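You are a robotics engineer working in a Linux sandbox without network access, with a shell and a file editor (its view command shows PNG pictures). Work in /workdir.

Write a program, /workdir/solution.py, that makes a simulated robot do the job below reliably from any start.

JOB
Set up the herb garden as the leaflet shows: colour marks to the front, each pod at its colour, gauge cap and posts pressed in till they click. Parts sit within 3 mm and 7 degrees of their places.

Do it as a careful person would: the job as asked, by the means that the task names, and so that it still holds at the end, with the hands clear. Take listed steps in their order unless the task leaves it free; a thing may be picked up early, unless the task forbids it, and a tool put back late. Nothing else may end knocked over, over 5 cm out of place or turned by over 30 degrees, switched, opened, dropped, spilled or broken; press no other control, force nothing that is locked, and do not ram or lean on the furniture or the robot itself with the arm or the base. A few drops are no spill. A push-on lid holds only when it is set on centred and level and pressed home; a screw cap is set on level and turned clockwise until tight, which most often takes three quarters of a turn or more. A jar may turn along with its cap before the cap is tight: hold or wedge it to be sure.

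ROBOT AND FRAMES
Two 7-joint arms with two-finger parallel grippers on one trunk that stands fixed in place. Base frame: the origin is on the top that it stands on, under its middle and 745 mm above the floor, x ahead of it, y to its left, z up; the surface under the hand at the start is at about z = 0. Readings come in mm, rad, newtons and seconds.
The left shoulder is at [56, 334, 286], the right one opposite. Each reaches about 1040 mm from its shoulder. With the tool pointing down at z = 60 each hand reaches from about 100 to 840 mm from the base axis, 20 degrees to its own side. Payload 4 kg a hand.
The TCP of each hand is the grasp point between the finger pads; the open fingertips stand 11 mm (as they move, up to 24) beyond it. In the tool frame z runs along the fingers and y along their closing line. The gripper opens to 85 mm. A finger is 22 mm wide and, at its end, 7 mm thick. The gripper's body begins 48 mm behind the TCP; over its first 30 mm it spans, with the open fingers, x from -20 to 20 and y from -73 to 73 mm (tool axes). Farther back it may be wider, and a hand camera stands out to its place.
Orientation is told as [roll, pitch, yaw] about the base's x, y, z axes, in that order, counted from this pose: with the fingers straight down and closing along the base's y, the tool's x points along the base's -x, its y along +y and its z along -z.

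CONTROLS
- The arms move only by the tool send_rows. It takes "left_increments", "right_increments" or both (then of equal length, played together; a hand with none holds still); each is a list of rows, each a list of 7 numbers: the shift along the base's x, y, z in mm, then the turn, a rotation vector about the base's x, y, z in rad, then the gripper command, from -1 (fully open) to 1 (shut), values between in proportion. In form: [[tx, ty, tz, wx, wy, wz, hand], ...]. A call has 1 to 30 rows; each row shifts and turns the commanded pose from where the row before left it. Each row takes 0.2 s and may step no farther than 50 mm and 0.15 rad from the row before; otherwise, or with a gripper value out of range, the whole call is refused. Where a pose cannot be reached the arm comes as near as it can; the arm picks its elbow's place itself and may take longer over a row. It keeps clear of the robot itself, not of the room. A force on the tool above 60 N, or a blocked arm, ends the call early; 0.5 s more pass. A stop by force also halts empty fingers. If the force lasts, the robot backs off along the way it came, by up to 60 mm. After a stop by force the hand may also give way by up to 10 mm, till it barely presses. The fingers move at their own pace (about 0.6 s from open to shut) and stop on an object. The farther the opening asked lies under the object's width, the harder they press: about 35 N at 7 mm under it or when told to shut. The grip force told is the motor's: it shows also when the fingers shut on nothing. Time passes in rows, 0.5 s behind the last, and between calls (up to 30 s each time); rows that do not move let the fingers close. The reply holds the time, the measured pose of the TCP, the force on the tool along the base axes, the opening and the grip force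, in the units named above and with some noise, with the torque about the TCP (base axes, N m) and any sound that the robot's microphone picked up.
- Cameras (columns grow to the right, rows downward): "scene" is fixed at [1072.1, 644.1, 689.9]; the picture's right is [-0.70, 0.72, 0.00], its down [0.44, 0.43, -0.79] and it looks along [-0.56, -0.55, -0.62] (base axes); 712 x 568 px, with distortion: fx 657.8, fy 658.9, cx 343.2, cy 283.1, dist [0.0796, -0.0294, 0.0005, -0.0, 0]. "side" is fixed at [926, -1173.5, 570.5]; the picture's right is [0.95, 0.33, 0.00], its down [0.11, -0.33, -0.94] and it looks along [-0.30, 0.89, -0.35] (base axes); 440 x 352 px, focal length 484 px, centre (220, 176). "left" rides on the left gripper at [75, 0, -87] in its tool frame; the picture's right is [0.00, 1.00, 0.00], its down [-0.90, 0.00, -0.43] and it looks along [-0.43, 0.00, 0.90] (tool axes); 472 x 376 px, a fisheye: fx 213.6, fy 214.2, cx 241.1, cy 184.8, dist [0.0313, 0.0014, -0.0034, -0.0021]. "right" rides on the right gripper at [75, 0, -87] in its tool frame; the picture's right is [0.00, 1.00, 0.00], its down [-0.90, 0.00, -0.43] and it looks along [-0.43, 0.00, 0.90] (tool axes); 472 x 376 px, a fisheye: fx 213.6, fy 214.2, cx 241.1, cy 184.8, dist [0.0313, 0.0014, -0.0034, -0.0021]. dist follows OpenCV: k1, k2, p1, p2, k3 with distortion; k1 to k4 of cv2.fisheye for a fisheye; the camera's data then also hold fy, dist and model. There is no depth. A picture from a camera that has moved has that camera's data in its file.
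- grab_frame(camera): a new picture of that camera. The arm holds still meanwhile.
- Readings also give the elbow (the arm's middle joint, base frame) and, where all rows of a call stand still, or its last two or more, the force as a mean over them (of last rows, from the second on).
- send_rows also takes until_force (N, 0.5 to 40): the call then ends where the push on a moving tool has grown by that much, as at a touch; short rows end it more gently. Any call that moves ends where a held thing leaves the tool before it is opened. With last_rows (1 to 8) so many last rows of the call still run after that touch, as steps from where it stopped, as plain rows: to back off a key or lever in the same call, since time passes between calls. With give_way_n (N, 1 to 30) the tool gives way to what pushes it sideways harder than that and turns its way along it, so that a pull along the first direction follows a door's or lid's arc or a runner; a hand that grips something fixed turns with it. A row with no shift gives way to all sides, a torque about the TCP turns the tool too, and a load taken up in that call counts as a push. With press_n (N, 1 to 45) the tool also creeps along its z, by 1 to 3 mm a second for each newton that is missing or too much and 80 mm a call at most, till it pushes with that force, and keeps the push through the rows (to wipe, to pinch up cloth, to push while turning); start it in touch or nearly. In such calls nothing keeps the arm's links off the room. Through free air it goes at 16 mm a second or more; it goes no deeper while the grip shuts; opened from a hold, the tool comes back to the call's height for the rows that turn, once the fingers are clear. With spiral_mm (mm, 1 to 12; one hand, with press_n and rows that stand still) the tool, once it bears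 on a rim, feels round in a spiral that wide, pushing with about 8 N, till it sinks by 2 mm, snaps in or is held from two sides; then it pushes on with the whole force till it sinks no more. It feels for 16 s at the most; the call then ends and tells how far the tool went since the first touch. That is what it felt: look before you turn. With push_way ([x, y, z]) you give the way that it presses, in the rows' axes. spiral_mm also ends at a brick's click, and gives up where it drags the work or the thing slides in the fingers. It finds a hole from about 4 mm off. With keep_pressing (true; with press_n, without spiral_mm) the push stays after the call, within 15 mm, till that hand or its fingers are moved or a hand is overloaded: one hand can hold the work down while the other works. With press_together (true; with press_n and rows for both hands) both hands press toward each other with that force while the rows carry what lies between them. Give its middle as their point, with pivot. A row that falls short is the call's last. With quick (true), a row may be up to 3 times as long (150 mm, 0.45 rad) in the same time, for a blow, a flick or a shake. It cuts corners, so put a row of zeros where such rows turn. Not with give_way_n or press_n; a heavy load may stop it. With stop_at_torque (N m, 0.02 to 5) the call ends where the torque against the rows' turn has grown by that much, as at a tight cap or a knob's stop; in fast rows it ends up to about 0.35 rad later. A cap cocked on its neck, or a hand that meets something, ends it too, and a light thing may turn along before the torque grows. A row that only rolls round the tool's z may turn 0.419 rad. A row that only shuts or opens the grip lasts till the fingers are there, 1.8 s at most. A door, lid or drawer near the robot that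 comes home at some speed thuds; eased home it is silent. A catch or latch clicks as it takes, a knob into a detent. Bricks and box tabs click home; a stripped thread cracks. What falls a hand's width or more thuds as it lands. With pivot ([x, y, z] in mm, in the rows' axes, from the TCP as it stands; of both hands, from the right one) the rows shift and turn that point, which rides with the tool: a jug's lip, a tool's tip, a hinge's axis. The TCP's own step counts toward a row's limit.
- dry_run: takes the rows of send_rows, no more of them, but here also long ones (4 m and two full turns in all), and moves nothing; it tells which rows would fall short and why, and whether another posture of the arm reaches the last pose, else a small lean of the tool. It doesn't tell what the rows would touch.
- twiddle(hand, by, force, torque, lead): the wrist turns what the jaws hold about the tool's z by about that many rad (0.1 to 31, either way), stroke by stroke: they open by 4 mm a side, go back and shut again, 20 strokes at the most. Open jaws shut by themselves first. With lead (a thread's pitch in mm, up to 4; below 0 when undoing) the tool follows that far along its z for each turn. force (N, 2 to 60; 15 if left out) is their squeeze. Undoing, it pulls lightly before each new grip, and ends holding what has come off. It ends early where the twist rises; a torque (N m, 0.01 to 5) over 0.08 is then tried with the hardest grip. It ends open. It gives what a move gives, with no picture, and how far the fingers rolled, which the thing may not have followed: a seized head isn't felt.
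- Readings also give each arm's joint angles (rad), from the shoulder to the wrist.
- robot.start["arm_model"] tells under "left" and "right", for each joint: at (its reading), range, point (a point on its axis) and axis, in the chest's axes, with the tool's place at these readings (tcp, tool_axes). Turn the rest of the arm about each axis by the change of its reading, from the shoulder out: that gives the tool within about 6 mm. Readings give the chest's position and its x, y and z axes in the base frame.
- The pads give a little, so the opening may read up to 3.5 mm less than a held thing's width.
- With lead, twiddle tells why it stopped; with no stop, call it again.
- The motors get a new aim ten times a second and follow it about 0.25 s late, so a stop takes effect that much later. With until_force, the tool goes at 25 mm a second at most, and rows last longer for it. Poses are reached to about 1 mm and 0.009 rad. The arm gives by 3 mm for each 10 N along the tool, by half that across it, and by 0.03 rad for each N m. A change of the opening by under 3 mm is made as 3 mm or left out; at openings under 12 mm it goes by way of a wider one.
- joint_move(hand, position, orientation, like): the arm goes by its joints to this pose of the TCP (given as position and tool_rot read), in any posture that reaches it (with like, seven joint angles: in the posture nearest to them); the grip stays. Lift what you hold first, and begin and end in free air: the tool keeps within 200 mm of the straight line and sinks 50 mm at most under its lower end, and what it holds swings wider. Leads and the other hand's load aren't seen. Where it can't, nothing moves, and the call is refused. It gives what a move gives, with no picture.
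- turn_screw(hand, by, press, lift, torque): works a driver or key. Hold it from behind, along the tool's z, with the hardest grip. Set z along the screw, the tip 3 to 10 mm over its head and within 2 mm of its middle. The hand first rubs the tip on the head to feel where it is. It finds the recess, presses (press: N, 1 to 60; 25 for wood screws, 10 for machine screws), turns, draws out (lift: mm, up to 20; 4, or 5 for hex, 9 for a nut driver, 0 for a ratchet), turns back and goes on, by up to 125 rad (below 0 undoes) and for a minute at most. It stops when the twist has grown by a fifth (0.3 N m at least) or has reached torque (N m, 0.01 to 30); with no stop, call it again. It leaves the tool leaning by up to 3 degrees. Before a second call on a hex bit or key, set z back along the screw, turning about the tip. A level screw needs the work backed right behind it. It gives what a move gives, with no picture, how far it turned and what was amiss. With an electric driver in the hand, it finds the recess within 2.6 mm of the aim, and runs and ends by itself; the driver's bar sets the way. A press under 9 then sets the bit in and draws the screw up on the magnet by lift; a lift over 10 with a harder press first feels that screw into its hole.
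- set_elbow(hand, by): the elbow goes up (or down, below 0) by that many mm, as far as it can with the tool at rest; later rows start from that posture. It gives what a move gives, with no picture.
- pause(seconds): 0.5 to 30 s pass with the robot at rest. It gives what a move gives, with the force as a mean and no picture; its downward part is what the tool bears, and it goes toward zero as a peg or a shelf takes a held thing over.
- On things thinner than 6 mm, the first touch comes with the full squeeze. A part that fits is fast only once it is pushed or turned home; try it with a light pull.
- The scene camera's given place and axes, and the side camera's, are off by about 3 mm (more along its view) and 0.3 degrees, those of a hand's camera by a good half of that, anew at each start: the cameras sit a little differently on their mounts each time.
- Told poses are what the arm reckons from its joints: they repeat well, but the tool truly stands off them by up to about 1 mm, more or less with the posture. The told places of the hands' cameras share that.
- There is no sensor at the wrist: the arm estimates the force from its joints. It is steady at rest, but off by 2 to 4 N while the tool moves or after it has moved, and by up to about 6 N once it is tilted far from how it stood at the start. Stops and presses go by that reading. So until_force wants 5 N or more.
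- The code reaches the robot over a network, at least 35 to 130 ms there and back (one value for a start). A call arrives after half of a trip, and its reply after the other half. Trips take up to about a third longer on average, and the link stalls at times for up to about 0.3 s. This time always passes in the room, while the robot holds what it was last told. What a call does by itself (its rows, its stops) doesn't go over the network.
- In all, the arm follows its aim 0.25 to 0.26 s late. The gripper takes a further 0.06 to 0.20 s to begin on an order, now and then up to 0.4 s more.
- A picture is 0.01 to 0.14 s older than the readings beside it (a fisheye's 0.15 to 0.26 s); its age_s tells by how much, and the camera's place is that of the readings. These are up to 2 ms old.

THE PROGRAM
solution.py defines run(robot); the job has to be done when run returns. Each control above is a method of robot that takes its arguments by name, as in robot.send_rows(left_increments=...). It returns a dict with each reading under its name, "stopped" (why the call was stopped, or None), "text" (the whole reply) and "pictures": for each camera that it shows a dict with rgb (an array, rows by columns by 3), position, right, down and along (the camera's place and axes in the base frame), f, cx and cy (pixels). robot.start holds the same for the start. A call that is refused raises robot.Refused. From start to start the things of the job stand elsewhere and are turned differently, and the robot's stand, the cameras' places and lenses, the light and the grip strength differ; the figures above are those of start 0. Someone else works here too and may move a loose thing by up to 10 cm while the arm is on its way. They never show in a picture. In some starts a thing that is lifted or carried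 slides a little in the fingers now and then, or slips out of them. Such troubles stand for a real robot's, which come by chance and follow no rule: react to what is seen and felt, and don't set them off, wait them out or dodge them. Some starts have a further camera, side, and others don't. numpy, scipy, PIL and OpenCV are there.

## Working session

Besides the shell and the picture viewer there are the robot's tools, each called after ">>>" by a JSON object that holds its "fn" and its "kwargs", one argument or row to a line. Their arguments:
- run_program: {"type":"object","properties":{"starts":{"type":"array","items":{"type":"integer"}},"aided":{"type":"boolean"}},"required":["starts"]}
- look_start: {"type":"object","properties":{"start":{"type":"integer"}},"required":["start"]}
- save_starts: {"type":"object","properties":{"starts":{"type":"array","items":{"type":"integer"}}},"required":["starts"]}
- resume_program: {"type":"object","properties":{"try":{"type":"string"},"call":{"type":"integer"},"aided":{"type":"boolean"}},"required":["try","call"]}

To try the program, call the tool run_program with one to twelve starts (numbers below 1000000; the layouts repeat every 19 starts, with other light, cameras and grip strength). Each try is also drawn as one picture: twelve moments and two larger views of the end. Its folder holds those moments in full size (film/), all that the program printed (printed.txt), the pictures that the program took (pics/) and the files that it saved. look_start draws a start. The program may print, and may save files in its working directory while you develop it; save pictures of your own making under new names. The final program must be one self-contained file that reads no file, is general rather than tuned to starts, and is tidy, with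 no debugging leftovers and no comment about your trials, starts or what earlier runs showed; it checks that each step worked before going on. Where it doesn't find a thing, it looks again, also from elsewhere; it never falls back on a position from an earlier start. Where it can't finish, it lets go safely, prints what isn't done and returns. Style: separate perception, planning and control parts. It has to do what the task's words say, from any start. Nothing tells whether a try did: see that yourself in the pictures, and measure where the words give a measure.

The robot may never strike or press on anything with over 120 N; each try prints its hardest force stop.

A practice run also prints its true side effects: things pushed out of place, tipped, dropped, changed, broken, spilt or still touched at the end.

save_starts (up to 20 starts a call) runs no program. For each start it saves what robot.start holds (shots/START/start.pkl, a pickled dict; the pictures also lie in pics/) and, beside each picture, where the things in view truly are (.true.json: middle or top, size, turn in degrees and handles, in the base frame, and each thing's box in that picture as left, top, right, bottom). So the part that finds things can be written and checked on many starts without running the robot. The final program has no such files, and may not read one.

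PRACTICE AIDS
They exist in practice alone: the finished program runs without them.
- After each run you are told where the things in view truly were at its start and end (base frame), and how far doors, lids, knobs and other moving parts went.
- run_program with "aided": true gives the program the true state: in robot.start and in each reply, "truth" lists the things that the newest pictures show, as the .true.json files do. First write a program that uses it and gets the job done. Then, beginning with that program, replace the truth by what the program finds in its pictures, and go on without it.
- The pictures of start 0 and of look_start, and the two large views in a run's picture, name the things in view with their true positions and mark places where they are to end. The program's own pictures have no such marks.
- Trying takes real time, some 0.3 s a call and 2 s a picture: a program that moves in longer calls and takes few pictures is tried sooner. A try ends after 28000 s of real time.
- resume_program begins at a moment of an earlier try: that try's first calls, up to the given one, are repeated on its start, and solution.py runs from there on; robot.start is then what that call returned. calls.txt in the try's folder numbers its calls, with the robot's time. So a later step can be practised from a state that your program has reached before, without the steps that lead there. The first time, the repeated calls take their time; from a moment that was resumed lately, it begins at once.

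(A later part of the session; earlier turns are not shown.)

```bash
cd /workdir && cat src/50_scene.py
```

```text
# ---------------------------------------------------------------------------
# Perception: what is where
# ---------------------------------------------------------------------------

@dataclass
class Kind:
    """A sort of part: how it looks, at what heights it may rest, and how many the kit has."""
    shape: Shape
    pattern: list
    floors: tuple = (TRAY_FLOOR,)
    count: int = 1


KINDS = {"deck": Kind(DECK, DECK_PATTERN, (12.0, 2.0)), "lamp": Kind(LAMP, LAMP_PATTERN, (18.0, 4.0)),
         **{colour + " pod": Kind(POD, pod_pattern(colour)) for colour in POD_COLOURS},
         "basket": Kind(BASKET, BASKET_PATTERN, count=4), "dome": Kind(DOME, DOME_PATTERN, count=4),
         "cap": Kind(CAP, CAP_PATTERN), "float": Kind(FLOAT, FLOAT_PATTERN), "post": Kind(POST, POST_PATTERN, count=2)}
MIN_COLOUR, MIN_EDGES, MIN_BELIEF = 0.4, 0.2, 0.14
PLAIN_EDGES = 0.5       # an outline as clear as this bears out a known part whatever its colour
MOUNT_FREEDOM = (2.0, 2.0, 2.0, 0.004, 0.004, 0.004)
FIXED_MOUNT_FREEDOM = (3.0, 3.0, 5.0, 0.005, 0.005, 0.005)


@dataclass
class Sighting:
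    pose: np.ndarray
    colour: float
    edges: float

    @property
    def belief(self):
        both = self.colour * self.edges
        return both if self.colour > MIN_COLOUR and self.edges > MIN_EDGES and both > MIN_BELIEF else 0.0


def around(point, span):
    return tuple((centre - span, centre + span) for centre in point[:2])


def resting_freedom(shape):
    return (3, 3, 0.4, 0.01, 0.01, 1e-6) if shape.round else (5, 5, 6, 0.05, 0.05, 0.04)


class Scene:
    """The tank, the leaflet, the parts that are installed, and the loose parts as far as they are found."""

    def __init__(self):
        self.tank = self.leaflet = None
        self.loose, self.installed = [], []

    def bodies(self, *but):
        return [body for body in [self.tank, self.leaflet, *self.installed, *self.loose] if body and body not in but]

    def missing(self):
        names = [body.name for body in self.loose + self.installed]
        return [name for name, kind in KINDS.items() if names.count(name) < kind.count]

    def install(self, part):
        self.loose.remove(part)
        self.installed.append(part)
        if part.shape is DECK:
            self.tank.shape = GARDEN

    def find_leaflet(self, views):
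        for score, foot in scan(views, leaflet_pattern(), 0, turning=True, count=1, cell=6.0):
            if score > MIN_COLOUR:
                board = foot @ make_pose([0, 0, 0], turn([np.pi / 2 - LEAFLET_LEAN, 0, 0])) @ level_pose(0, 152, 0)
                self.leaflet = Body("leaflet", LEAFLET, board)
        return self.leaflet is not None

    def find_tank(self, views, area=WORK_AREA):
        """Finds the tank; of its two ways round it keeps the one nearer to that known so far."""
        shape, results = self.tank.shape if self.tank else TANK, []
        for colour, pose in scan(views, TANK_PATTERN, 0, area, turning=True, count=3):
            if self.tank and pose[:3, 0] @ self.tank.pose[:3, 0] < 0:
                pose = pose @ level_pose(0, 0, 0, np.pi)
            pose = slide_to_edges(TANK, pose, views, 12, 3)[1]
            fit = fit_shape(TANK, pose, views, (6, 6, 0.5, 0.002, 0.002, 0.04), reaches=(8, 5, 3, 2, 1.5))
            results.append((colour * fit.support, fit.pose))
        score, pose = max(results, key=lambda result: result[0], default=(0, None))
        if score > 0.1:
            self.tank = self.tank or Body("tank", shape, pose)
            self.tank.pose = pose
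        return score > 0.1

    def calibrate(self, views):
        """Fits the tank and the mount of one hand's camera to pictures taken with the hand turned several ways."""
        fit = fit_shape(self.tank.shape, self.tank.pose, views, (6, 6, 0.3, 0.002, 0.002, 0.02), self.installed,
                        reaches=(6, 4, 3, 2, 1.5, 1.5), mount_freedom=MOUNT_FREEDOM)
        if fit.support < 0.5:
            return None
        self.tank.pose = fit.pose
        return inverse(views[0].told) @ views[0].pose

    def calibrate_fixed(self, view):
        """The mount of a fixed camera that makes it see the tank where the hands see it."""
        before = view.pose
        fit = fit_shape(self.tank.shape, self.tank.pose, [view], np.full(6, 1e-6), self.installed,
                        reaches=(6, 4, 3, 2, 1.5), mount_freedom=FIXED_MOUNT_FREEDOM)
        if fit.support < 0.4 or fit.count < 60:
            view.pose = before
        return inverse(view.told) @ view.pose

    def find_front(self, views):
        """Turns the tank's frame so that the wall with the green stripe is its front.

        Gives the evidence of the front wall and of the back wall: above 0 for a stripe, below for none, 0 if unseen.
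        """
        stripes = []
        for side in (-1, 1):
            wall = transform(self.tank.pose, lattice(np.arange(-80, 81, 4), (56 * side,), np.arange(20, 51, 1.5)))
            normal, seen = self.tank.pose[:3, 1] * side, []
            for view in views:
                sight, pixels = view.eye - wall.mean(0), view.project(wall)
                shown = view.shows(pixels)
                for body in self.bodies(self.tank):
                    shown[shown] = ~body.hides(wall[shown], view.eye)
                if unit(sight) @ normal > 0.2 and shown.mean() > 0.5 and view.focal[0] * (sight @ normal) / (sight @ sight) > 0.2:
                    red = view.at(view.log_colours(), pixels[shown])[:, 1]
                    seen.append(np.median(red) - np.percentile(red, 6))
            stripes.append(max(seen, default=np.nan))
        evidence = np.nan_to_num(np.array(stripes) - 0.06)
        if evidence[1] > evidence[0]:
            self.tank.pose = self.tank.pose @ level_pose(0, 0, 0, np.pi)
        return evidence.max(), evidence.min()

    def search(self, views, area, names=None):
        """Adds the missing parts that the views show within the area."""
        for name in [name for name in self.missing() if names is None or name in names]:
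            kind, others = KINDS[name], self.bodies()
            masked = [view.without([body for body in others if not body.shape.round]) for view in views]
            found = []
            for floor in kind.floors:
                if kind.shape is POST:
                    poses = [pose for _, pose in edge_scan(POST, level_pose(0, 0, floor), views, area, others, 12)]
                else:
                    poses = [pose for colour, pose in scan(masked, kind.pattern, floor, area, not kind.shape.round,
                                                           2 * kind.count + 2) if colour > MIN_COLOUR]
                found += [self.examine(kind, pose, views, masked, others) for pose in poses]
            for sighting in sorted(found, key=lambda sighting: -sighting.belief):
                body = Body(name, kind.shape, sighting.pose)
                if sighting.belief > 0 and name in self.missing() and not self.collides(body):
                    self.loose.append(body)

    @staticmethod
    def examine(kind, pose, views, masked, others):
        """Fits a kind of part near a pose; tells how far the views bear it out."""
        if kind.shape.round:
            foot = transform(pose, circle(kind.shape.width / 2 + 12, 0))
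            pose = levelled(pose, 0 if np.nansum(seen_colour(views, "wood", foot)) > 0.6 * len(foot) else TRAY_FLOOR)
        pose = slide_to_edges(kind.shape, pose, views, 12, 2, others)[1]
        pose = fit_shape(kind.shape, pose, views, resting_freedom(kind.shape), others,
                         reaches=(3, 2, 1.5) if kind.shape.round else (6, 4, 3, 2, 1.5)).pose
        edges = slide_to_edges(kind.shape, pose, views, 1, 1, others)[0]
        return Sighting(pose, pattern_score(masked, kind.pattern, pose), edges)

    def collides(self, body):
        core = transform(body.pose, (body.shape.vertices[::6] + body.shape.middle) / 2)
        return any(min(other.distance(core).min(), other.distance(body.middle)) < 0 for other in self.bodies(body))

    def mark_colours(self, deck, views):
        """The colours of the deck's marks, in the order of its holes."""
        seen = np.array([[np.nanmean(seen_colour(views, colour, transform(deck.pose, slab(24, 6, 8, x, MARK_Y))))
                          for colour in POD_COLOURS] for x in HOLE_XS])
        order = max(permutations(range(4)), key=lambda order: np.nan_to_num(seen[range(4), order]).sum())
        return [POD_COLOURS[index] for index in order]

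    def refine(self, part, views):
        """Fits a loose part to close views; tells whether it is still about where it was."""
        kind, others = KINDS[part.name], self.bodies(part)
        sighting = self.examine(kind, part.pose, views, views, others)
        there = sighting.belief > 0 or sighting.edges > PLAIN_EDGES
        if there:
            part.pose = sighting.pose
        return there

    def confirm(self, views):
        """Fits the loose parts that the views show well, and forgets those that are no longer there."""
        for part in [part for part in self.loose if part.parent is None]:
            others = self.bodies(part)
            showing = [view for view in views if np.linalg.norm(view.eye - part.middle) < 2.2 * view.focal[0]
                       and Outline(part.shape, part.pose, view, others).share > 0.6]
            if len(showing) >= 2 and not self.refine(part, showing):
                self.loose.remove(part)

    def track_garden(self, views, x=0.0):
        """Fits the tank, with the deck if that is in, to views of the place `x` along it; tells whether it is there."""
        shape, pose = self.tank.shape, levelled(self.tank.pose, 0)
        others = [body for body in self.bodies(self.tank) if body not in self.installed or body.shape is not DECK]
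        pushed = slide_to_edges(shape, pose, views, 16, 2, others)[1]
        pushed = fit_shape(shape, pushed, views, (4, 4, 0.3, 0.001, 0.001, 0.04), others, reaches=(8, 6, 4, 3)).pose
        fits = [fit_shape(shape, start, views, (2, 2, 0.5, 0.002, 0.002, 0.01), others,
                          start @ level_pose(x, 0, TANK_HEIGHT), reaches=(5, 3, 2, 1.5, 1.5))
                for start in (pose, levelled(pushed, 0))]
        fit = fits[int(fits[1].support > fits[0].support + 0.03)]
        if fit.support < 0.45 or fit.weakest < 0.35:
            return False
        self.tank.pose = fit.pose
        return True

    @staticmethod
    def track_held(part, views, tool):
        """Fits a part in the jaws to the hand's view and to others.

        It has stayed, sunk straight down, or slid and turned between the pads; the simpler account is preferred.
        """
        shape, across = DOME_SHELL if part.shape is DOME else part.shape, unit(np.cross(tool[:3, 1], UP))
        pads = make_pose(transform(tool, UP * 14), np.c_[across, tool[:3, 1], np.cross(across, tool[:3, 1])])

        def fitted(pose, seen_in, sideways, downward, tilt):
            freedom = (sideways, 1.0, downward, 0.003, tilt, 1e-6 if shape.round else 0.02)
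            return fit_shape(shape, pose, seen_in, freedom, (), pads, (2.5, 1.5, 1.5))

        def judged(pose, oddness):
            fits = [fitted(pose, views[:1], 0.4, 0.5, 0.006)]
            fits += [fit_shape(shape, fits[0].pose, [view], (1, 1, 1, 1e-6, 1e-6, 1e-6), reaches=(1.5, 1.5))
                     for view in views[1:]]
            return np.mean([(fit.support + fit.weakest) / 2 for fit in fits if fit.count > 12] or [0]) - oddness, fits[0].pose

        accounts = [judged(part.pose, 0)]
        accounts += [judged(fitted(shifted(part.pose, -UP * drop), views, 0.2, 2, 0.004).pose, 0.12)
                     for drop in (-5, 3, 6, 9, 12, 15, 18)]
        slides, trials = lattice(np.arange(-9, 10), (0,), np.arange(-9, 19)) @ tool[:3, :3].T, []
        for tilt in np.linspace(-1, 1, 15) * min(0.3, 28 / shape.radius):
            pose = pads @ make_pose([0, 0, 0], turn([0, tilt, 0])) @ inverse(pads) @ accounts[0][1]
            outlines = [Outline(shape, pose, view, spacing=2) for view in views]
            scores = np.mean([outline.score(slides, 0.6) / max(len(outline.points), 20) for outline in outlines], 0)
            scores -= 0.002 * np.linalg.norm(slides, axis=1) + 0.2 * abs(tilt)
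            trials.append((scores.max(), shifted(pose, slides[np.argmax(scores)])))
        accounts += [judged(fitted(pose, views, 1.5, 1.5, 0.015).pose, 0.22)
                     for _, pose in sorted(trials, key=lambda trial: -trial[0])[:4]]
        score, pose = max(accounts, key=lambda account: account[0])
        if score > 0.2:
            part.pose = pose
        return score

    def seated(self, part, views):
        """Whether the views show an installed part at its place."""
        others = [body for body in self.bodies(part) if body.shape is not DECK
                  and (body.shape is GARDEN or part.distance(body.middle + UP * body.shape.height * 0.45) > 0)]
        top = transform(part.pose, UP * part.shape.height)
        freedom = (0.4, 0.4, 3, 0.02, 0.02, 1e-6 if part.shape.round else 0.003)
        others = [] if part.shape is DECK else others
        pose = fit_shape(part.shape, part.pose, views, freedom, others, make_pose(top), reaches=(5, 3, 2, 1.5)).pose
        edges = [slide_to_edges(part.shape, pose, [view], 1, 1, others)[0] for view in views]
        edges = np.mean([score for score in edges if np.isfinite(score)] or [0])
        return edges > MIN_EDGES and lean_of(pose) < 0.06 and abs(transform(pose, UP * part.shape.height) - top)[2] < 6
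```

```bash
cd /workdir && cat src/60_plan.py src/70_control.py
```

```text
# ---------------------------------------------------------------------------
# Planning: reach, clearance and routes
# ---------------------------------------------------------------------------

MAX_STRETCH = 718.0     # from the shoulder to the wrist
MIN_STRETCH = 290.0
MIN_RANGE = 170.0       # the same, measured level
MAX_TWIST = 2.5         # of the hand, counted from where its camera is on the side away from the shoulder
FAR = 40.0              # gaps wider than this are all alike
ROUTE_GAP = 20.0


def tool_rotation(heading, pitch=0.0):
    """Fingers down, turned about the vertical; a pitch above 0 points them toward the camera's side."""
    return turn(UP * heading) @ turn([0, pitch, 0]) @ FINGERS_DOWN


class Linkage:
    """The build of one arm, as far as planning needs it. Its methods take one pose or a stack of them."""

    def __init__(self, start, name):
        model = start["arm_model"][name]
        chest = make_pose(start["chest position"], np.array(start["chest axes"], float).T)
        self.shoulder = transform(chest, model["point"][1])
        self.twist_sign = -np.sign(np.dot(model["axis"][6], model["tool_axes"][2]))

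    def span(self, poses):
        return poses[..., :3, 3] - WRIST_LENGTH * poses[..., :3, 2] - self.shoulder

    def stretch(self, poses):
        return np.linalg.norm(self.span(poses), axis=-1)

    def range(self, poses):
        return np.linalg.norm(self.span(poses)[..., :2], axis=-1)

    def reaches(self, poses):
        return (self.stretch(poses) < MAX_STRETCH) & (self.stretch(poses) > MIN_STRETCH) & (self.range(poses) > MIN_RANGE)

    def bearing(self, poses):
        span = self.span(poses)
        return np.arctan2(span[..., 1], span[..., 0])

    def twist(self, poses, near=0.0):
        heading = np.arctan2(-poses[..., 0, 1], poses[..., 1, 1])
        return near + wrap(heading - self.bearing(poses) - np.pi - near)

    def heading(self, poses, near=0.0):
        """The tool's turn about the vertical, on the branch that the last joint can follow."""
        return self.bearing(poses) + np.pi + self.twist(poses, near)

    def links(self, poses):
        """Points along the upper arm and the forearm, with the elbow raised."""
        span, stretch = self.span(poses), np.minimum(self.stretch(poses), MAX_STRETCH)[..., None]
        ahead = unit(span)
        along = (UPPER_ARM ** 2 - FOREARM ** 2 + stretch ** 2) / (2 * stretch)
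        rise = 0.85 * np.sqrt(np.maximum(UPPER_ARM ** 2 - along ** 2, 0))
        elbow = along * ahead + rise * unit(UP - ahead * ahead[..., 2:])
        points = [elbow * share for share in np.linspace(0.2, 1, 9)]
        points += [elbow + (span - elbow) * share for share in np.linspace(0.2, 1, 5)]
        return self.shoulder + np.stack(points, -2)

    def line(self, first, last, shares, near=0.0):
        """Poses on the straight way between two poses; `near` is about the twist at the first."""
        headings = self.heading(first, near), self.heading(last)
        leans = [turn(-UP * heading) @ pose[:3, :3] for heading, pose in zip(headings, (first, last))]
        shares = np.asarray(shares, float)[:, None]
        poses = np.tile(np.eye(4), (len(shares), 1, 1))
        poses[:, :3, :3] = (turn(UP * (headings[0] + (headings[1] - headings[0]) * shares))
                            @ turn(turn_between(*leans) * shares) @ leans[0])
        poses[:, :3, 3] = first[:3, 3] + (last - first)[:3, 3] * shares
        return poses

    def steps(self, first, last, shift, angle, near=0.0):
        """How many steps of the given size the way takes."""
        poses = self.line(first, last, (0, 0.1), near)
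        return 10 * max(np.linalg.norm((poses[1] - poses[0])[:3, 3]) / shift, np.linalg.norm(turn_between(*poses)) / angle)


def ball_centres(poses, balls):
    return balls[:, :3] @ np.swapaxes(poses[..., :3, :3], -1, -2) + poses[..., None, :3, 3]


def gaps_to(centres, radii, bodies):
    """For each set of balls, the narrowest gap to the table and to each of the bodies (last axis)."""
    radii = np.broadcast_to(radii, centres.shape[:-1])
    gaps = [(centres[..., 2] - radii - TRAY_FLOOR).min(-1)]
    for body in bodies:
        near = np.linalg.norm(centres - body.middle, axis=-1) < body.shape.radius + radii + FAR
        gap = np.full(near.shape, FAR)
        gap[near] = body.distance(centres[near]) - radii[near]
        gaps.append(gap.min(-1))
    return np.minimum(np.stack(gaps, -1), FAR)


def hand_gaps(poses, balls, bodies):
    return gaps_to(ball_centres(poses, balls), balls[:, 3], bodies)


def link_gap(linkage, poses, bodies):
    tall = [body for body in bodies if body.middle[2] > 80]
    return gaps_to(linkage.links(poses), LINK_RADIUS, tall).min(-1)


def with_load(balls, shape, local):
    """The hand's balls together with points all over the box round a held shape."""
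    extents = zip(shape.vertices.min(0), shape.vertices.max(0))
    points = lattice(*(np.linspace(low, high, int((high - low) / 26) + 2) for low, high in extents))
    return np.vstack([balls, np.c_[transform(local, points), np.zeros(len(points))]])


def plan_route(linkage, start, goal, balls, bodies, near=0.0):
    """The shortest clear way: straight, or up, across (if need be, round) and down. None if there is none."""
    def clear(first, last, margin):
        count = int(linkage.steps(first, last, 18, 0.15, near if first is not bend else 0.0)) + 2
        poses = linkage.line(first, last, np.linspace(0, 1, count), near if first is not bend else 0.0)
        return (linkage.reaches(poses[1:]).all() and hand_gaps(poses, balls, bodies).min() >= margin
                and link_gap(linkage, poses[1:], bodies).min() > 0)

    def raised(pose):
        poses = np.array([shifted(pose, UP * rise) for rise in np.arange(0, 330, 22)])
        return poses[(hand_gaps(poses, balls, bodies).min(-1) >= ROUTE_GAP) & (linkage.stretch(poses) < MAX_STRETCH + 8)]

    bend = None
    if clear(start, goal, max(min(ROUTE_GAP, hand_gaps(np.array([start, goal]), balls, bodies).min() - 1), 8)):
        return [goal]
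    sideways = unit(np.cross(UP, (goal - start)[:3, 3]))
    options = [(first, last, aside) for first in raised(start) for last in raised(goal)
               for aside in (0, -90, 90, -180, 180)]
    options.sort(key=lambda o: o[0][2, 3] + o[1][2, 3] + 0.5 * abs(o[0][2, 3] - o[1][2, 3]) + 2 * abs(o[2]))
    for first, last, aside in options[:400]:
        bend = shifted(linkage.line(first, last, [0.5], near)[0], sideways * aside) if aside else None
        corners = [first, last] if bend is None else [first, bend, last]
        if all(clear(a, b, ROUTE_GAP - 2) for a, b in zip(corners, corners[1:])):
            return corners + [goal]
    return None


def plan_vantages(linkage, current, eye_in_tool, target, height, bodies, twist=None):
    """Clear poses of an open hand whose camera has the target well in view from `height`, the best first."""
    bearing = np.arctan2(*(target - linkage.shoulder)[1::-1])
    inward = -np.array([np.cos(bearing), np.sin(bearing), 0])
    wanted = np.clip(linkage.twist(current), -1.0, 1.0) if twist is None else twist
    poses, costs = [], []
    for change, back, rise, pitch in lattice((0, -0.4, 0.4, -0.9, 0.9), np.arange(-120, 200, 30), (0, 40, 90), (0, 0.3)):
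        rotation = tool_rotation(bearing + np.pi + wanted + change, pitch)
        sight = rotation @ [-0.17, 0, 1]
        poses.append(make_pose(target + sight * (height + rise) / sight[2] + inward * back - rotation @ eye_in_tool, rotation))
        costs.append(abs(back) + rise + 80 * abs(change) + 150 * pitch)
    poses = np.array(poses)
    usable = (linkage.stretch(poses) < MAX_STRETCH - 10) & (linkage.range(poses) > MIN_RANGE + 110)
    usable &= np.abs(linkage.twist(poses)) < MAX_TWIST
    usable[usable] = hand_gaps(poses[usable], hand_balls(FULL_OPENING), bodies).min(-1) > ROUTE_GAP + 5
    usable[usable] = link_gap(linkage, poses[usable], bodies) > 5
    return list(poses[usable][np.argsort(np.array(costs)[usable])])


def plan_overlooks(linkage, grasp, eye_in_tool, part, bodies):
    """Poses, turned like the grasp, from which the camera looks down on the part from close by."""
    aside = (transform(grasp, eye_in_tool) - part.middle) * [1, 1, 0]
    poses = np.array([shifted(grasp, UP * rise - aside * share) for rise in (70, 100, 130, 170, 210, 250)
                      for share in (0.9, 0.5, 0.0)])
    usable = linkage.reaches(poses) & (hand_gaps(poses, hand_balls(FULL_OPENING), bodies).min(-1) > ROUTE_GAP)
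    return list(poses[usable])


def plan_parking(linkage, current, busy, bodies):
    """A pose for an idle hand that keeps well away from the points `busy`; None if it is so already."""
    def distance(pose):
        own = np.vstack([ball_centres(pose, hand_balls(FULL_OPENING))[::3], linkage.links(pose)[6:]])
        return np.linalg.norm(own[:, None] - busy, axis=2).min()

    if distance(current) > 170:
        return None
    outward = np.sign(linkage.shoulder[1])
    poses = [make_pose(linkage.shoulder + [380 * np.cos(bearing), 380 * np.sin(bearing), 80], tool_rotation(bearing + np.pi))
             for bearing in outward * np.arange(0.2, 1.5, 0.2)]
    poses = [pose for pose in poses if hand_gaps(pose, hand_balls(FULL_OPENING), bodies).min() > ROUTE_GAP]
    return max(poses, key=lambda pose: min(distance(pose), 260))


# ---------------------------------------------------------------------------
# Planning: grasps
# ---------------------------------------------------------------------------

SPINS = np.arange(24) * np.pi / 12
PITCHES = (0.0, 0.2, -0.2, 0.4, -0.4, 0.6, -0.6)
APPROACH_ROOM = 14.0    # the jaws come to a part this much wider than it is
RELEASE_ROOM = 9.0


def grip_frame(shape, spin, pitch):
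    """The tool's pose in the frame of the part that it holds."""
    rotation = tool_rotation(spin, pitch)
    bite = min((shape.height - shape.grip_height) / 2, 16.0)
    height = shape.grip_height + bite * np.cos(pitch) + PAD_HALF_WIDTH * abs(np.sin(pitch))
    return make_pose(UP * height - rotation[:, 2] * (tip_depth(shape.width) - bite), rotation)


def between_jaws(shape, seen, planned):
    """A part's pose in the tool frame once the pads have centred it and squared it to themselves."""
    if not shape.round:
        return make_pose([seen[0, 3], planned[1, 3], seen[2, 3]], seen[:3, :3])
    axis = unit(seen[:3, 2] * [1, 0, 1])
    return make_pose(seen[:3, 3] * [1, 0, 1], turn(np.cross(seen[:3, 2], axis)) @ seen[:3, :3])


def work_costs(linkage, poses, lift, opening, bodies):
    """How awkward it is to work at each pose and to rise from it by `lift`; infinite where it cannot be done."""
    lifted = poses.copy()
    lifted[:, 2, 3] += lift
    stretch, twist = np.maximum(linkage.stretch(poses), linkage.stretch(lifted)), np.abs(linkage.twist(poses))
    usable = linkage.reaches(poses) & linkage.reaches(lifted) & (twist < MAX_TWIST) & (poses[:, 2, 2] < -0.45)
    gaps = hand_gaps(poses[usable], hand_balls(opening), bodies)
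    arm_gap = link_gap(linkage, poses[usable], bodies)
    costs = np.full(len(poses), np.inf)
    costs[usable] = np.where((gaps.min(1) > 0.5) & (arm_gap > 0),
                             4 * np.exp(-gaps / 5).sum(1) + 2 * np.exp(-arm_gap / 10), np.inf)
    return (costs + 1.5 * ramp(stretch, 670, MAX_STRETCH) + ramp(twist, 1.6, MAX_TWIST)
            + 2 * ramp(linkage.range(poses), MIN_RANGE + 110, MIN_RANGE))


def like_poses(shape, pose):
    """The poses in which the shape looks as it does in this one."""
    turns = SPINS if shape.round else SPINS[::12] if shape is LAMP else SPINS[:1]
    return np.array([pose @ level_pose(0, 0, 0, angle) for angle in turns])


def plan_setting(linkage, current, shape, grip, goal, entry, bodies):
    """The best way round for a part held with this grip to come to its goal; None if there is none."""
    goals = like_poses(shape, goal)
    costs = work_costs(linkage, goals @ grip, entry + 40, shape.width + RELEASE_ROOM, bodies)
    costs += 0.15 * np.abs(linkage.twist(goals @ grip) - linkage.twist(current))
    return goals[np.argmin(costs)] if np.isfinite(costs.min()) else None


@dataclass
class Transfer:
    """One way to bring a part to its goal: the tool's pose in the part's frame and the part's pose at the goal."""
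    hand: str
    grip: np.ndarray
    goal: np.ndarray
    cost: float


def plan_transfers(linkages, part, goal, entry, bodies):
    """Ways to take the part and to set it down at the goal, the best first."""
    shape, goals, transfers = part.shape, like_poses(part.shape, goal), []
    spins = SPINS[::12] if shape is LAMP else SPINS
    for (hand, linkage), pitch in product(linkages.items(), PITCHES):
        grips = np.array([grip_frame(shape, spin, pitch) for spin in spins])
        picks, places = part.pose @ grips, goals[None] @ grips[:, None]
        pick_costs = work_costs(linkage, picks, 75, min(shape.width + APPROACH_ROOM, FULL_OPENING), bodies)
        if shape.round:
            costs = work_costs(linkage, places[0], entry + 40, shape.width + RELEASE_ROOM, bodies)
            place_costs = np.array([np.roll(costs, -index) for index in range(len(spins))])
        else:
            place_costs = work_costs(linkage, places.reshape(-1, 4, 4), entry + 40, shape.width + RELEASE_ROOM,
                                     bodies).reshape(len(spins), -1)
        costs = pick_costs[:, None] + place_costs + 4 * abs(pitch)
        costs += 0.15 * np.abs(linkage.twist(places) - linkage.twist(picks)[:, None])
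        if shape is DECK:
            costs += np.cos(spins)[:, None] ** 2
        transfers += [Transfer(hand, grips[i], goals[j], costs[i, j]) for i, j in enumerate(costs.argmin(1))
                      if np.isfinite(costs[i, j])]
    return sorted(transfers, key=lambda transfer: transfer.cost)


def plan_withdrawal(linkage, current, least, balls, bodies):
    """How far a hand has to rise, by `least` or more, to be clear of everything."""
    rises = least + np.arange(0, 200, 8.0)
    poses = np.array([shifted(current, UP * rise) for rise in rises])
    enough = (hand_gaps(poses, balls, bodies).min(-1) > 12) | (linkage.stretch(poses) > MAX_STRETCH)
    return rises[np.argmax(enough)]


# ---------------------------------------------------------------------------
# Control
# ---------------------------------------------------------------------------

ROWS_PER_CALL = 30
TOUCH_FORCE = 8.0
MAX_PUSH = 54.0


class Setback(Exception):
    """A step did not go as planned; it may be tried again after a new look."""


class NoWay(Setback):
    """The arm has no clear way to where it should go, and has not moved."""


class Link:
    """The robot's controls, with a record of what its microphone has picked up."""

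    def __init__(self, robot):
        self.robot, self.start, self.heard = robot, robot.start, []

    def call(self, control, **arguments):
        try:
            reply = getattr(self.robot, control)(**arguments)
        except self.robot.Refused as refusal:
            raise Setback(f"{control} was refused: {refusal}") from refusal
        if reply.get("heard"):
            self.heard.append(str(reply["heard"]))
        return reply

    def snaps(self):
        return sum("snap" in sound or "click" in sound for sound in self.heard)


class Arm:
    """One arm with its gripper. `pose` is the measured pose of the TCP and `aim` the commanded one."""

    def __init__(self, link, name):
        self.link, self.name = link, name
        self.linkage = Linkage(link.start, name)
        self.read(link.start)
        self.aim, self.asked = self.pose, FULL_OPENING

    def read(self, reply):
        rotation = Rotation.from_euler("xyz", reply[self.name + "_tool_rot"]).as_matrix() @ FINGERS_DOWN
        self.pose = make_pose(reply[self.name + "_position"], rotation)
        self.opening = reply[self.name + "_opening"]
        self.force = np.array(reply.get(self.name + "_mean force", reply[self.name + "_wrist_force"]), float)
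        self.twist = self.linkage.twist_sign * reply[self.name + "_joint angles"][6]

    def grips(self, width):
        """Whether something of about that width keeps the jaws from shutting as far as asked."""
        return max(self.asked + 0.9, width - 4) < self.opening < width + 3

    def rows(self, poses):
        grip = float(np.clip(1 - 2 * self.asked / FULL_OPENING, -1, 1))
        return [[*map(float, (last - first)[:3, 3]), *map(float, turn_between(first, last)), grip]
                for first, last in zip([self.aim, *poses], poses)]

    def send(self, poses, **options):
        """Plays one row for each pose; gives the last reply."""
        for index in range(0, len(poses), ROWS_PER_CALL):
            part = list(poses[index:index + ROWS_PER_CALL])
            reply = self.link.call("send_rows", **{self.name + "_increments": self.rows(part)}, **options)
            self.read(reply)
            if reply["stopped"] or "press_n" in options:
                self.aim = make_pose(self.pose[:3, 3], self.aim[:3, :3])
                break
            self.aim = part[-1]
        return reply

    def way(self, corners, shift, angle):
        """Poses from the aim through the corners, gentle at both ends of each leg."""
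        poses, first, near = [], self.aim, self.twist
        for last in corners:
            count = int(np.ceil(self.linkage.steps(first, last, shift, angle, near)))
            sizes = np.r_[0.5, np.ones(max(count - 1, 0)), 0.5]
            poses += list(self.linkage.line(first, last, np.cumsum(sizes) / sizes.sum(), near))
            first, near = last, self.linkage.twist(last, near if count < 3 else 0.0)
        return poses

    def resync(self):
        if np.linalg.norm((self.aim - self.pose)[:3, 3]) > 2.5:
            self.aim = make_pose(self.pose[:3, 3], self.aim[:3, :3])
        if np.linalg.norm(turn_between(self.aim, self.pose)) > 0.016:
            self.aim = make_pose(self.aim[:3, 3], self.pose[:3, :3])

    def can_follow(self, corners):
        poses = self.way(corners, 400, 0.8)
        return "fall short" not in self.link.call("dry_run", **{self.name + "_increments": self.rows(poses)})["text"]

    def travel(self, corners, shift=45.0, angle=0.14):
        self.resync()
        poses = self.way(corners, shift, angle)
        reply = self.send(poses + poses[-1:])
        if reply["stopped"]:
            raise Setback(f"the {self.name} arm was stopped on its way")
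        if np.linalg.norm((self.pose - corners[-1])[:3, 3]) > 6 or np.linalg.norm(turn_between(self.pose, corners[-1])) > 0.05:
            self.aim = self.pose
            raise Setback(f"the {self.name} arm fell short")

    def shift(self, offset, step=15.0, **options):
        count = int(np.linalg.norm(offset) / step) + 1
        return self.send([shifted(self.aim, offset * (index + 1) / count) for index in range(count)], **options)

    def lower(self, depth, force=TOUCH_FORCE):
        """Goes down by `depth` or till it touches; tells whether it touched."""
        return bool(self.shift(-UP * depth, 5.0, until_force=force)["stopped"])

    def wiggle(self, force, width):
        """Feels round for the way in while it pushes down."""
        self.send([self.aim] * 3, press_n=force, push_way=[0, 0, -1], spiral_mm=width)

    def press_till_snap(self):
        """Pushes down harder and harder till something snaps, and eases off; tells whether it did."""
        start, snaps, level = self.aim, self.link.snaps(), self.pose[2, 3]
        for _ in range(12):
            if self.link.snaps() > snaps or self.force[2] > MAX_PUSH - 3 or self.pose[2, 3] < level - 10:
                break
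            if self.shift(-UP * np.clip(0.3 * (MAX_PUSH - self.force[2]), 2, 7), 3.0)["stopped"]:
                break
        self.shift(UP * (start[2, 3] - self.aim[2, 3] + 3), 8.0)
        return self.link.snaps() > snaps

    def set_opening(self, opening):
        self.asked = min(opening, FULL_OPENING)
        return self.send([self.aim])

    def settle(self, goal, probes, tolerance, tries=5):
        """Corrects the aim till the probes (points in the tool frame) are where the goal puts them."""
        for attempt in range(tries + 1):
            misses = transform(goal, probes) - transform(self.pose, probes)
            miss = np.linalg.norm(misses[:, :2], axis=1).max()
            if miss < tolerance * (1 + 0.15 * attempt) or attempt == tries:
                return miss
            rotation = turn_between(self.pose, goal)
            spread = np.linalg.norm((misses - misses.mean(0))[:, :2], axis=1).max()
            if np.linalg.norm(rotation) < 0.012:
                rotation = rotation * UP * (spread > tolerance / 2)
            lever = transform(self.pose, probes).mean(0) - self.pose[:3, 3]
            offset = (misses.mean(0) - np.cross(rotation, lever)) * (1.0 if miss > 2 else 0.7)
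            target = make_pose(self.aim[:3, 3] + offset, turn(rotation) @ self.aim[:3, :3])
            self.send(self.way([target], 15, 0.08))


class Cameras:
    """Takes pictures, with the robot masked out and the mounts as far as they are calibrated."""

    def __init__(self, link, arms):
        self.link, self.arms = link, arms
        pictures = link.start["pictures"]
        self.fixed = [name for name in pictures if name not in arms]
        self.mounts = {name: np.eye(4) for name in pictures}
        self.in_tool = {name: inverse(arm.pose) @ told_pose(pictures[name]) for name, arm in arms.items()}
        self.woods = {}
        self.first_views = [self.view(name, picture) for name, picture in pictures.items()]

    def view(self, name, picture):
        view = View(picture, self.mounts[name])
        for arm in self.arms.values():
            balls = hand_balls(arm.opening)
            if arm.name == name:
                arm.pose = view.told @ inverse(self.in_tool[name])
            if arm.name == name or name in self.fixed:
                balls = balls[balls[:, 2] < -70]
                for block in hand_blocks(arm.opening):
                    view.hide(transform(arm.pose, block), 1 if name in self.fixed else 2)
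            if arm.name != name:
                view.hide_balls(ball_centres(arm.pose, balls), balls[:, 3])
        if name not in self.woods:
            self.woods[name] = wood_colour(view, np.mean([arm.pose[:3, 3] for arm in self.arms.values()], 0))
        view.wood = self.woods[name]
        return view

    def take(self, name):
        return self.view(name, self.link.call("grab_frame", camera=name)["pictures"][name])

    def take_pair(self, arm):
        """A picture from the hand and one from the side."""
        return [self.take(name) for name in [arm.name] + self.fixed[:1]]
```

```bash
cd /workdir && cat src/80_job.py
```

```text
# ---------------------------------------------------------------------------
# The job
# ---------------------------------------------------------------------------

@dataclass
class Seat:
    """A part's place in the tank's frame."""
    name: str
    x: float
    z: float
    entry: float            # from this far above its place the part may meet what it goes into
    play: float             # it is aimed to within this
    slack: float            # it is in when it stops no farther than this above its place
    clicks: bool = False
    part: Body = None       # once one has been set there


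def leaflet_steps(colours):
    return ([Seat("deck", 0, LEDGE_HEIGHT, 8, 0.5, 2), Seat("float", 0, 6, 80, 0.7, 5), Seat("cap", 0, 70, 30, 0.5, 5, True)]
            + [Seat("basket", x, 38, 32, 1.0, 4) for x in HOLE_XS]
            + [Seat(colour + " pod", x, 41, 43, 1.0, 4) for x, colour in zip(HOLE_XS, colours)]
            + [Seat("dome", x, 70, 24, 0.6, 6) for x in HOLE_XS]
            + [Seat("post", x, 51.5, 19, 0.5, 6, True) for x in POST_XS] + [Seat("lamp", 0, 215, 12, 0.5, 3)])


ATTEMPTS = 6
SURVEY_HEIGHT = 370.0
HOVER = 20.0            # a part is brought this far over what it may meet
FOUR_LOOKS = ((30, -70), (30, 70), (-130, 110), (-130, -110))
TWO_LOOKS = ((20, -60), (-20, 60))
UNSEEN = Body("unseen", Shape([Box(900, 1700, 0, 185)], round=False), level_pose(550, 0, 0))


class Job:
    def __init__(self, robot):
        self.link = Link(robot)
        self.arms = {name: Arm(self.link, name) for name in ("left", "right")}
        self.cameras = Cameras(self.link, self.arms)
        self.scene = Scene()
        self.calibrated = set()
        self.searching = True   # then unknown things may stand anywhere
        self.held = self.taken_from = None
        self.suspect = None     # where something was last found amiss
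        self.seats, self.doubts = [], []

    # -- moving

    def obstacles(self, *but):
        return self.scene.bodies(self.held, *but) + [UNSEEN] * self.searching

    def balls(self, arm):
        if self.held and self.held.parent is arm:
            return with_load(hand_balls(arm.opening), self.held.shape, self.held.local)
        return np.vstack([hand_balls(opening) for opening in {round(arm.opening), round(arm.asked)}])

    def go(self, arm, goals):
        """Takes the hand to the first of the goals that it has a clear way to."""
        for goal in goals[:6]:
            route = plan_route(arm.linkage, arm.pose, goal, self.balls(arm), self.obstacles(), arm.twist)
            if route is None:
                continue
            if np.linalg.norm((goal - arm.pose)[:3, 3]) > 120:
                self.make_room(arm, route)
                if not arm.can_follow(route):
                    continue
            return arm.travel(route)
        raise NoWay(f"the {arm.name} arm has no clear way")

    def make_room(self, arm, route):
        idle = next(other for other in self.arms.values() if other is not arm)
        poses = np.array(arm.way(route, 80, 0.5))
        busy = np.concatenate([ball_centres(poses, self.balls(arm)[::5]), arm.linkage.links(poses)[:, 6:]], 1)
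        self.park(idle, busy.reshape(-1, 3))

    def park(self, arm, busy):
        parking = plan_parking(arm.linkage, arm.pose, busy, self.obstacles())
        if parking is not None and np.linalg.norm((parking - arm.pose)[:3, 3]) > 10:
            arm.travel(plan_route(arm.linkage, arm.pose, parking, self.balls(arm), self.obstacles(), arm.twist) or [parking])

    def withdraw(self, arm, least=0.0):
        """Raises the hand straight up till it is clear, even if it opens fully."""
        balls = np.vstack([self.balls(arm), hand_balls(FULL_OPENING)])
        arm.resync()
        rise = plan_withdrawal(arm.linkage, arm.pose, least, balls, self.scene.bodies(self.held))
        if rise > 0:
            arm.shift(UP * rise)

    # -- looking

    def nearest_arm(self, point):
        return min(self.arms.values(), key=lambda arm: np.linalg.norm((arm.linkage.shoulder - point)[:2]))

    def look_at(self, arm, target, height=SURVEY_HEIGHT, twist=None):
        eye = self.cameras.in_tool[arm.name][:3, 3]
        if not (self.held and self.held.parent is arm):
            arm.asked = FULL_OPENING
        self.go(arm, plan_vantages(arm.linkage, arm.pose, eye, target, height, self.obstacles(), twist))
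        return self.cameras.take(arm.name)

    def calibrate(self, arm):
        target = self.scene.tank.pose[:3, 3]
        twists = np.array([-1.7, 0.0, 1.7]) * (1 if arm.twist < 0 else -1)
        views = [self.look_at(arm, target, 310, twist) for twist in twists]
        mount = self.scene.calibrate(views)
        if mount is None:
            raise Setback("the tank is not where it was")
        self.cameras.mounts[arm.name] = mount
        self.calibrated.add(arm.name)
        return views

    def look_round(self, spot, offsets, height=SURVEY_HEIGHT):
        """Views of a spot from a fixed camera, and from those of the offsets that the nearest hand can get to."""
        arm, views = self.nearest_arm(spot), []
        if arm.name not in self.calibrated:
            self.calibrate(arm)
        ahead = unit((spot - arm.linkage.shoulder) * [1, 1, 0])
        for along, across in offsets:
            with suppress(NoWay):
                view = self.look_at(arm, spot + along * ahead + across * np.cross(UP, ahead), height, 0.0)
                views.append(view)
        return views + [self.cameras.take(name) for name in self.cameras.fixed[:1]]

    def survey(self, spot, offsets=FOUR_LOOKS):
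        """Looks at a spot from several sides, checks the parts known there and adds the missing ones."""
        views = self.look_round(spot * [1, 1, 0], offsets)
        if len(views) > 2:
            self.scene.confirm(views)
            self.scene.search(views, around(spot, 270))
        return views

    def sweep(self):
        """Surveys all round the tank till no part is missing."""
        middle = self.scene.tank.pose[:3, 3]
        spots = [spot for spot in middle + lattice((-130, 130), (-520, -260, 0, 260, 520), (0,))
                 if 300 < np.linalg.norm((spot - self.nearest_arm(spot).linkage.shoulder)[:2]) < 780]
        known = np.array([body.middle for body in self.scene.bodies(self.scene.leaflet)])
        for spot in sorted(spots, key=lambda spot: np.linalg.norm(known - spot, axis=1).min()):
            if self.scene.missing():
                self.survey(spot)

    def find_tank(self):
        """Makes sure of the tank's place: near where it was if it is known, else wherever it is."""
        scene, cameras = self.scene, self.cameras
        if scene.tank is None:
            views = cameras.first_views
            for y in (0, -300, 300):
                if scene.find_tank(views):
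                    return
                views = [self.look_at(self.nearest_arm([480, y, 0]), np.array([480, y, 0])), cameras.take(cameras.fixed[0])]
            if not scene.find_tank(views):
                raise Setback("the tank is not to be seen")
            return
        middle = scene.tank.pose[:3, 3]
        arm = self.nearest_arm(middle)
        if self.held and self.held.parent is arm:
            arm = next(other for other in self.arms.values() if other is not arm)
        views = [self.look_at(arm, middle), cameras.take(cameras.fixed[0])]
        if not scene.track_garden(views) and not (scene.find_tank(views, around(middle, 320)) and scene.track_garden(views)):
            raise Setback("the tank is not to be seen")

    def prepare(self):
        """Finds the tank, its front, the kit and the order of the colours."""
        scene, cameras = self.scene, self.cameras
        scene.find_leaflet(cameras.first_views)
        if scene.tank is None:
            self.find_tank()
        middle = scene.tank.pose[:3, 3]
        views = self.calibrate(self.nearest_arm(middle))
        for name in cameras.fixed:
            views.append(cameras.take(name))
            cameras.mounts[name] = scene.calibrate_fixed(views[-1])
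        masked = [view.without(scene.bodies()) for view in views]
        pods = [pose[:3, 3] for colour in POD_COLOURS for _, pose in scan(masked, pod_pattern(colour), TRAY_FLOOR, count=1)]
        for _, pose in scan(masked, DECK_PATTERN, 12, turning=True, count=1):
            views += self.survey(pose[:3, 3], TWO_LOOKS)
        if pods:
            views += self.survey(np.median(pods, 0))
        self.sweep()
        for spot in transform(scene.tank.pose, lattice((0,), (-210, 210), (0,))):
            if scene.find_front(views)[0] < 0.02:
                views.append(self.look_at(self.nearest_arm(spot), spot, 280))
        front, back = scene.find_front(views)
        if front - back < 0.03:
            raise Setback("the tank's front is not to be seen")
        decks = [body for body in scene.loose if body.shape is DECK]
        if not decks:
            raise Setback("the deck is not to be seen")
        colours = scene.mark_colours(decks[0], views)
        self.seats, self.searching = leaflet_steps(colours), False

    # -- taking and setting down

    def goal(self, seat):
        return self.scene.tank.pose @ level_pose(seat.x, 0, seat.z)

    def choose(self, seat):
        linkages = {name: arm.linkage for name, arm in self.arms.items()}
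        options = []
        for part in self.scene.loose:
            if part.name == seat.name:
                transfers = plan_transfers(linkages, part, self.goal(seat), seat.entry, self.obstacles(part))
                options += [(part, transfer) for transfer in transfers[:10]]
        for part, transfer in sorted(options, key=lambda option: option[1].cost + 0.5 * (option[1].hand not in self.calibrated)):
            balls = with_load(hand_balls(part.shape.width), part.shape, inverse(transfer.grip))
            hover = shifted(transfer.goal @ transfer.grip, UP * (seat.entry + 8))
            if plan_route(linkages[transfer.hand], part.pose @ transfer.grip, hover, balls, self.obstacles(part)):
                return part, transfer
        raise Setback(f"there is no way to bring a {seat.name}")

    def sight(self, arm, part, views):
        views.append(self.cameras.take(arm.name))
        if not self.scene.refine(part, views):
            self.scene.loose.remove(part)
            raise Setback(f"the {part.name} is not where it was")

    def pick(self, arm, part, grip):
        shape, views, self.suspect = part.shape, [], part.middle
        arm.asked = FULL_OPENING
        self.go(arm, plan_overlooks(arm.linkage, part.pose @ grip, self.cameras.in_tool[arm.name][:3, 3], part, self.obstacles()))
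        self.sight(arm, part, views)
        rise = shape.height - shape.grip_height + 18
        arm.asked = min(shape.width + APPROACH_ROOM, FULL_OPENING)
        self.go(arm, [shifted(part.pose @ grip, UP * rise)])
        self.sight(arm, part, views)
        grasp = (levelled(part.pose, part.pose[2, 3]) if shape.round else part.pose) @ grip
        arm.settle(shifted(grasp, UP * rise), [[0, 0, 0]], 1.5, 1)
        if arm.lower(arm.pose[2, 3] - grasp[2, 3]):
            raise Setback(f"the fingers met something beside the {part.name}")
        arm.settle(grasp, [[0, 0, 0]], 1.8, 1)
        arm.set_opening(shape.width - shape.squeeze)
        if not arm.grips(shape.width):
            arm.set_opening(shape.width + APPROACH_ROOM)
            raise Setback(f"the fingers missed the {part.name}")
        self.held, self.taken_from = part, part.pose
        part.attach(arm)
        part.local = between_jaws(shape, part.local, inverse(grip))
        arm.shift(UP * 25, 9)
        self.check_hold()

    def check_hold(self):
        if not self.held.parent.grips(self.held.shape.width):
            raise Setback(f"the {self.held.name} slipped out of the fingers")

    def release(self, parent=None):
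        part, arm, self.held = self.held, self.held.parent, None
        arm.set_opening(part.shape.width + RELEASE_ROOM)
        part.attach(parent)
        self.withdraw(arm, part.shape.height - part.shape.grip_height + 22)

    def look_at_held(self):
        self.check_hold()
        arm = self.held.parent
        views = self.cameras.take_pair(arm)
        self.scene.track_held(self.held, views, arm.pose)
        return views

    def bring(self, seat):
        """Takes the held part over its place and looks at both; gives its goal in the tank's frame."""
        scene, part, arm = self.scene, self.held, self.held.parent
        goal = plan_setting(arm.linkage, arm.pose, part.shape, inverse(part.local), self.goal(seat), seat.entry, self.obstacles())
        if goal is None:
            self.put_back()
            raise Setback(f"the {part.name} cannot be set down as it is held")
        goal, self.suspect = inverse(scene.tank.pose) @ goal, None
        tops = [body.local[2, 3] + body.shape.height for body in scene.installed if abs(body.local[0, 3] - seat.x) < 160]
        rises = max([seat.entry + HOVER] + [top + 14 - seat.z for top in tops]), seat.entry + HOVER, seat.entry + 10
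        hovers = [self.tool_above(goal, rise) for rise in rises]
        if part.shape is LAMP:
            hovers = [shifted(hovers[0], scene.tank.pose[:3, 1] * aside) for aside in (-120, 120, -90, 90)]
        self.go(arm, hovers)
        if not scene.track_garden(self.look_at_held()[:1], seat.x):
            raise Setback("the tank is not where it was")
        if part.shape is LAMP:
            self.go(arm, [self.tool_above(goal, rise) for rise in rises])
            self.look_at_held()
        return goal

    def tool_above(self, goal, rise):
        return shifted(self.scene.tank.pose @ goal @ inverse(self.held.local), UP * rise)

    def insert(self, seat, goal):
        """Lowers the held part into its place; tells whether it went in."""
        part, arm = self.held, self.held.parent

        def height():
            return (inverse(self.scene.tank.pose) @ part.pose)[2, 3] - seat.z

        ends = [[0, 0, 0]] if part.shape.round else [[-140, 0, 0], [140, 0, 0]]
        arm.settle(self.tool_above(goal, seat.entry + 5), transform(part.local, ends), seat.play)
        self.check_hold()
        arm.lower(height() + 2 + 3 * seat.clicks, 5.0 if part.shape is DOME else TOUCH_FORCE)
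        if height() > seat.slack:
            self.look_at_held()
        if height() > seat.slack:
            arm.wiggle(10, 4)
        if height() > seat.slack:
            self.look_at_held()
        self.check_hold()
        return height() <= seat.slack

    def place(self, seat):
        scene, part, arm = self.scene, self.held, self.held.parent
        for _ in range(2):
            goal = self.bring(seat)
            if self.insert(seat, goal):
                break
            self.withdraw(arm, 20)
        else:
            self.put_back()
            raise Setback(f"the {part.name} does not go in")
        self.release(scene.tank)
        part.local = goal
        scene.install(part)
        seat.part = part
        return arm

    def put_back(self):
        part, arm = self.held, self.held.parent
        goal = plan_setting(arm.linkage, arm.pose, part.shape, inverse(part.local), self.taken_from, 20, self.obstacles())
        tool = (self.taken_from if goal is None else goal) @ inverse(part.local)
        self.go(arm, [shifted(tool, UP * 25)])
        arm.settle(shifted(tool, UP * 22), [part.local[:3, 3]], 0.7)
        arm.lower(28)
        self.release()

    def click(self, arm, seat):
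        """Presses on the part's top with the shut fingers; tells whether it snapped home."""
        rotation, top = arm.aim[:3, :3], transform(seat.part.pose, UP * seat.part.shape.height)
        arm.set_opening(0)
        arm.settle(make_pose(top + UP * 7 - rotation[:, 2] * tip_depth(0), rotation), [UP * tip_depth(0)], 1.0, 2)
        arm.lower(12)
        snapped = arm.press_till_snap()
        self.withdraw(arm, 25)
        return snapped

    def verify(self, arm, seat):
        """Looks whether the part is at its place, if need be from other sides; if not, searches for it."""
        scene, part = self.scene, seat.part
        views = self.cameras.take_pair(arm)
        scene.track_garden(views[:1], seat.x)
        if scene.seated(part, views):
            return
        views = self.look_round(part.middle, TWO_LOOKS, 220)
        scene.track_garden(views[:-1], seat.x)
        if scene.seated(part, views):
            return
        scene.installed.remove(part)
        self.survey(part.middle)
        if part.name not in scene.missing():
            seat.part = None
            raise Setback(f"the {part.name} did not stay at its place")
        scene.installed.append(part)
        self.doubts.append(f"the {seat.name} is not plainly seen at its place")

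    def install(self, seat):
        if seat.part is not None:
            return
        if self.held is None:
            part, transfer = self.choose(seat)
            arm = self.arms[transfer.hand]
            if arm.name not in self.calibrated:
                self.calibrate(arm)
            self.pick(arm, part, transfer.grip)
        snaps = self.link.snaps()
        arm = self.place(seat)
        if seat.clicks:
            self.scene.track_garden([self.cameras.take(arm.name)], seat.x)
            if self.link.snaps() > snaps or any(self.click(arm, seat) for _ in range(2)):
                return
            self.doubts.append(f"no click was heard from the {seat.name}")
        self.verify(arm, seat)

    # -- going on after setbacks

    def recover(self):
        """Frees the hands and looks again at whatever may have changed."""
        if self.held and not self.held.parent.grips(self.held.shape.width):
            self.suspect = self.held.middle
            self.scene.loose.remove(self.held)
            self.held = None
        for arm in self.arms.values():
            self.withdraw(arm)
        self.searching = True
        try:
            self.find_tank()
            if self.seats and self.held is None:
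                if self.suspect is not None:
                    self.survey(self.suspect)
                self.sweep()
        finally:
            self.searching = not self.seats

    def persist(self, step, *arguments):
        """Tries a step till it works, with a new look after each setback; tells whether it did."""
        for attempt in range(ATTEMPTS):
            try:
                if attempt:
                    self.recover()
                step(*arguments)
                return True
            except Setback as setback:
                print(f"Setback: {setback}.")
        return False

    def work(self):
        return (self.seats or self.persist(self.prepare)) and all(self.persist(self.install, seat) for seat in self.seats)

    def finish(self):
        """Puts down what is held and takes both hands away from the garden."""
        try:
            if self.held and self.held.parent.grips(self.held.shape.width):
                self.put_back()
            for arm in self.arms.values():
                self.withdraw(arm)
                if self.scene.tank:
                    self.park(arm, transform(self.scene.tank.pose, lattice((-150, 0, 150), (0,), (70, 230))))
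        except Setback as setback:
            print(f"Setback while leaving: {setback}.")


def run(robot):
    job = Job(robot)
    done = job.work()
    job.finish()
    for doubt in job.doubts:
        print(f"Not sure: {doubt}.")
    undone = [seat.name for seat in job.seats if seat.part is None] if job.seats else ["everything"]
    if not done:
        print("Not done: " + ", ".join(undone) + ".")
    elif not job.doubts:
        print("The herb garden is set up.")
```

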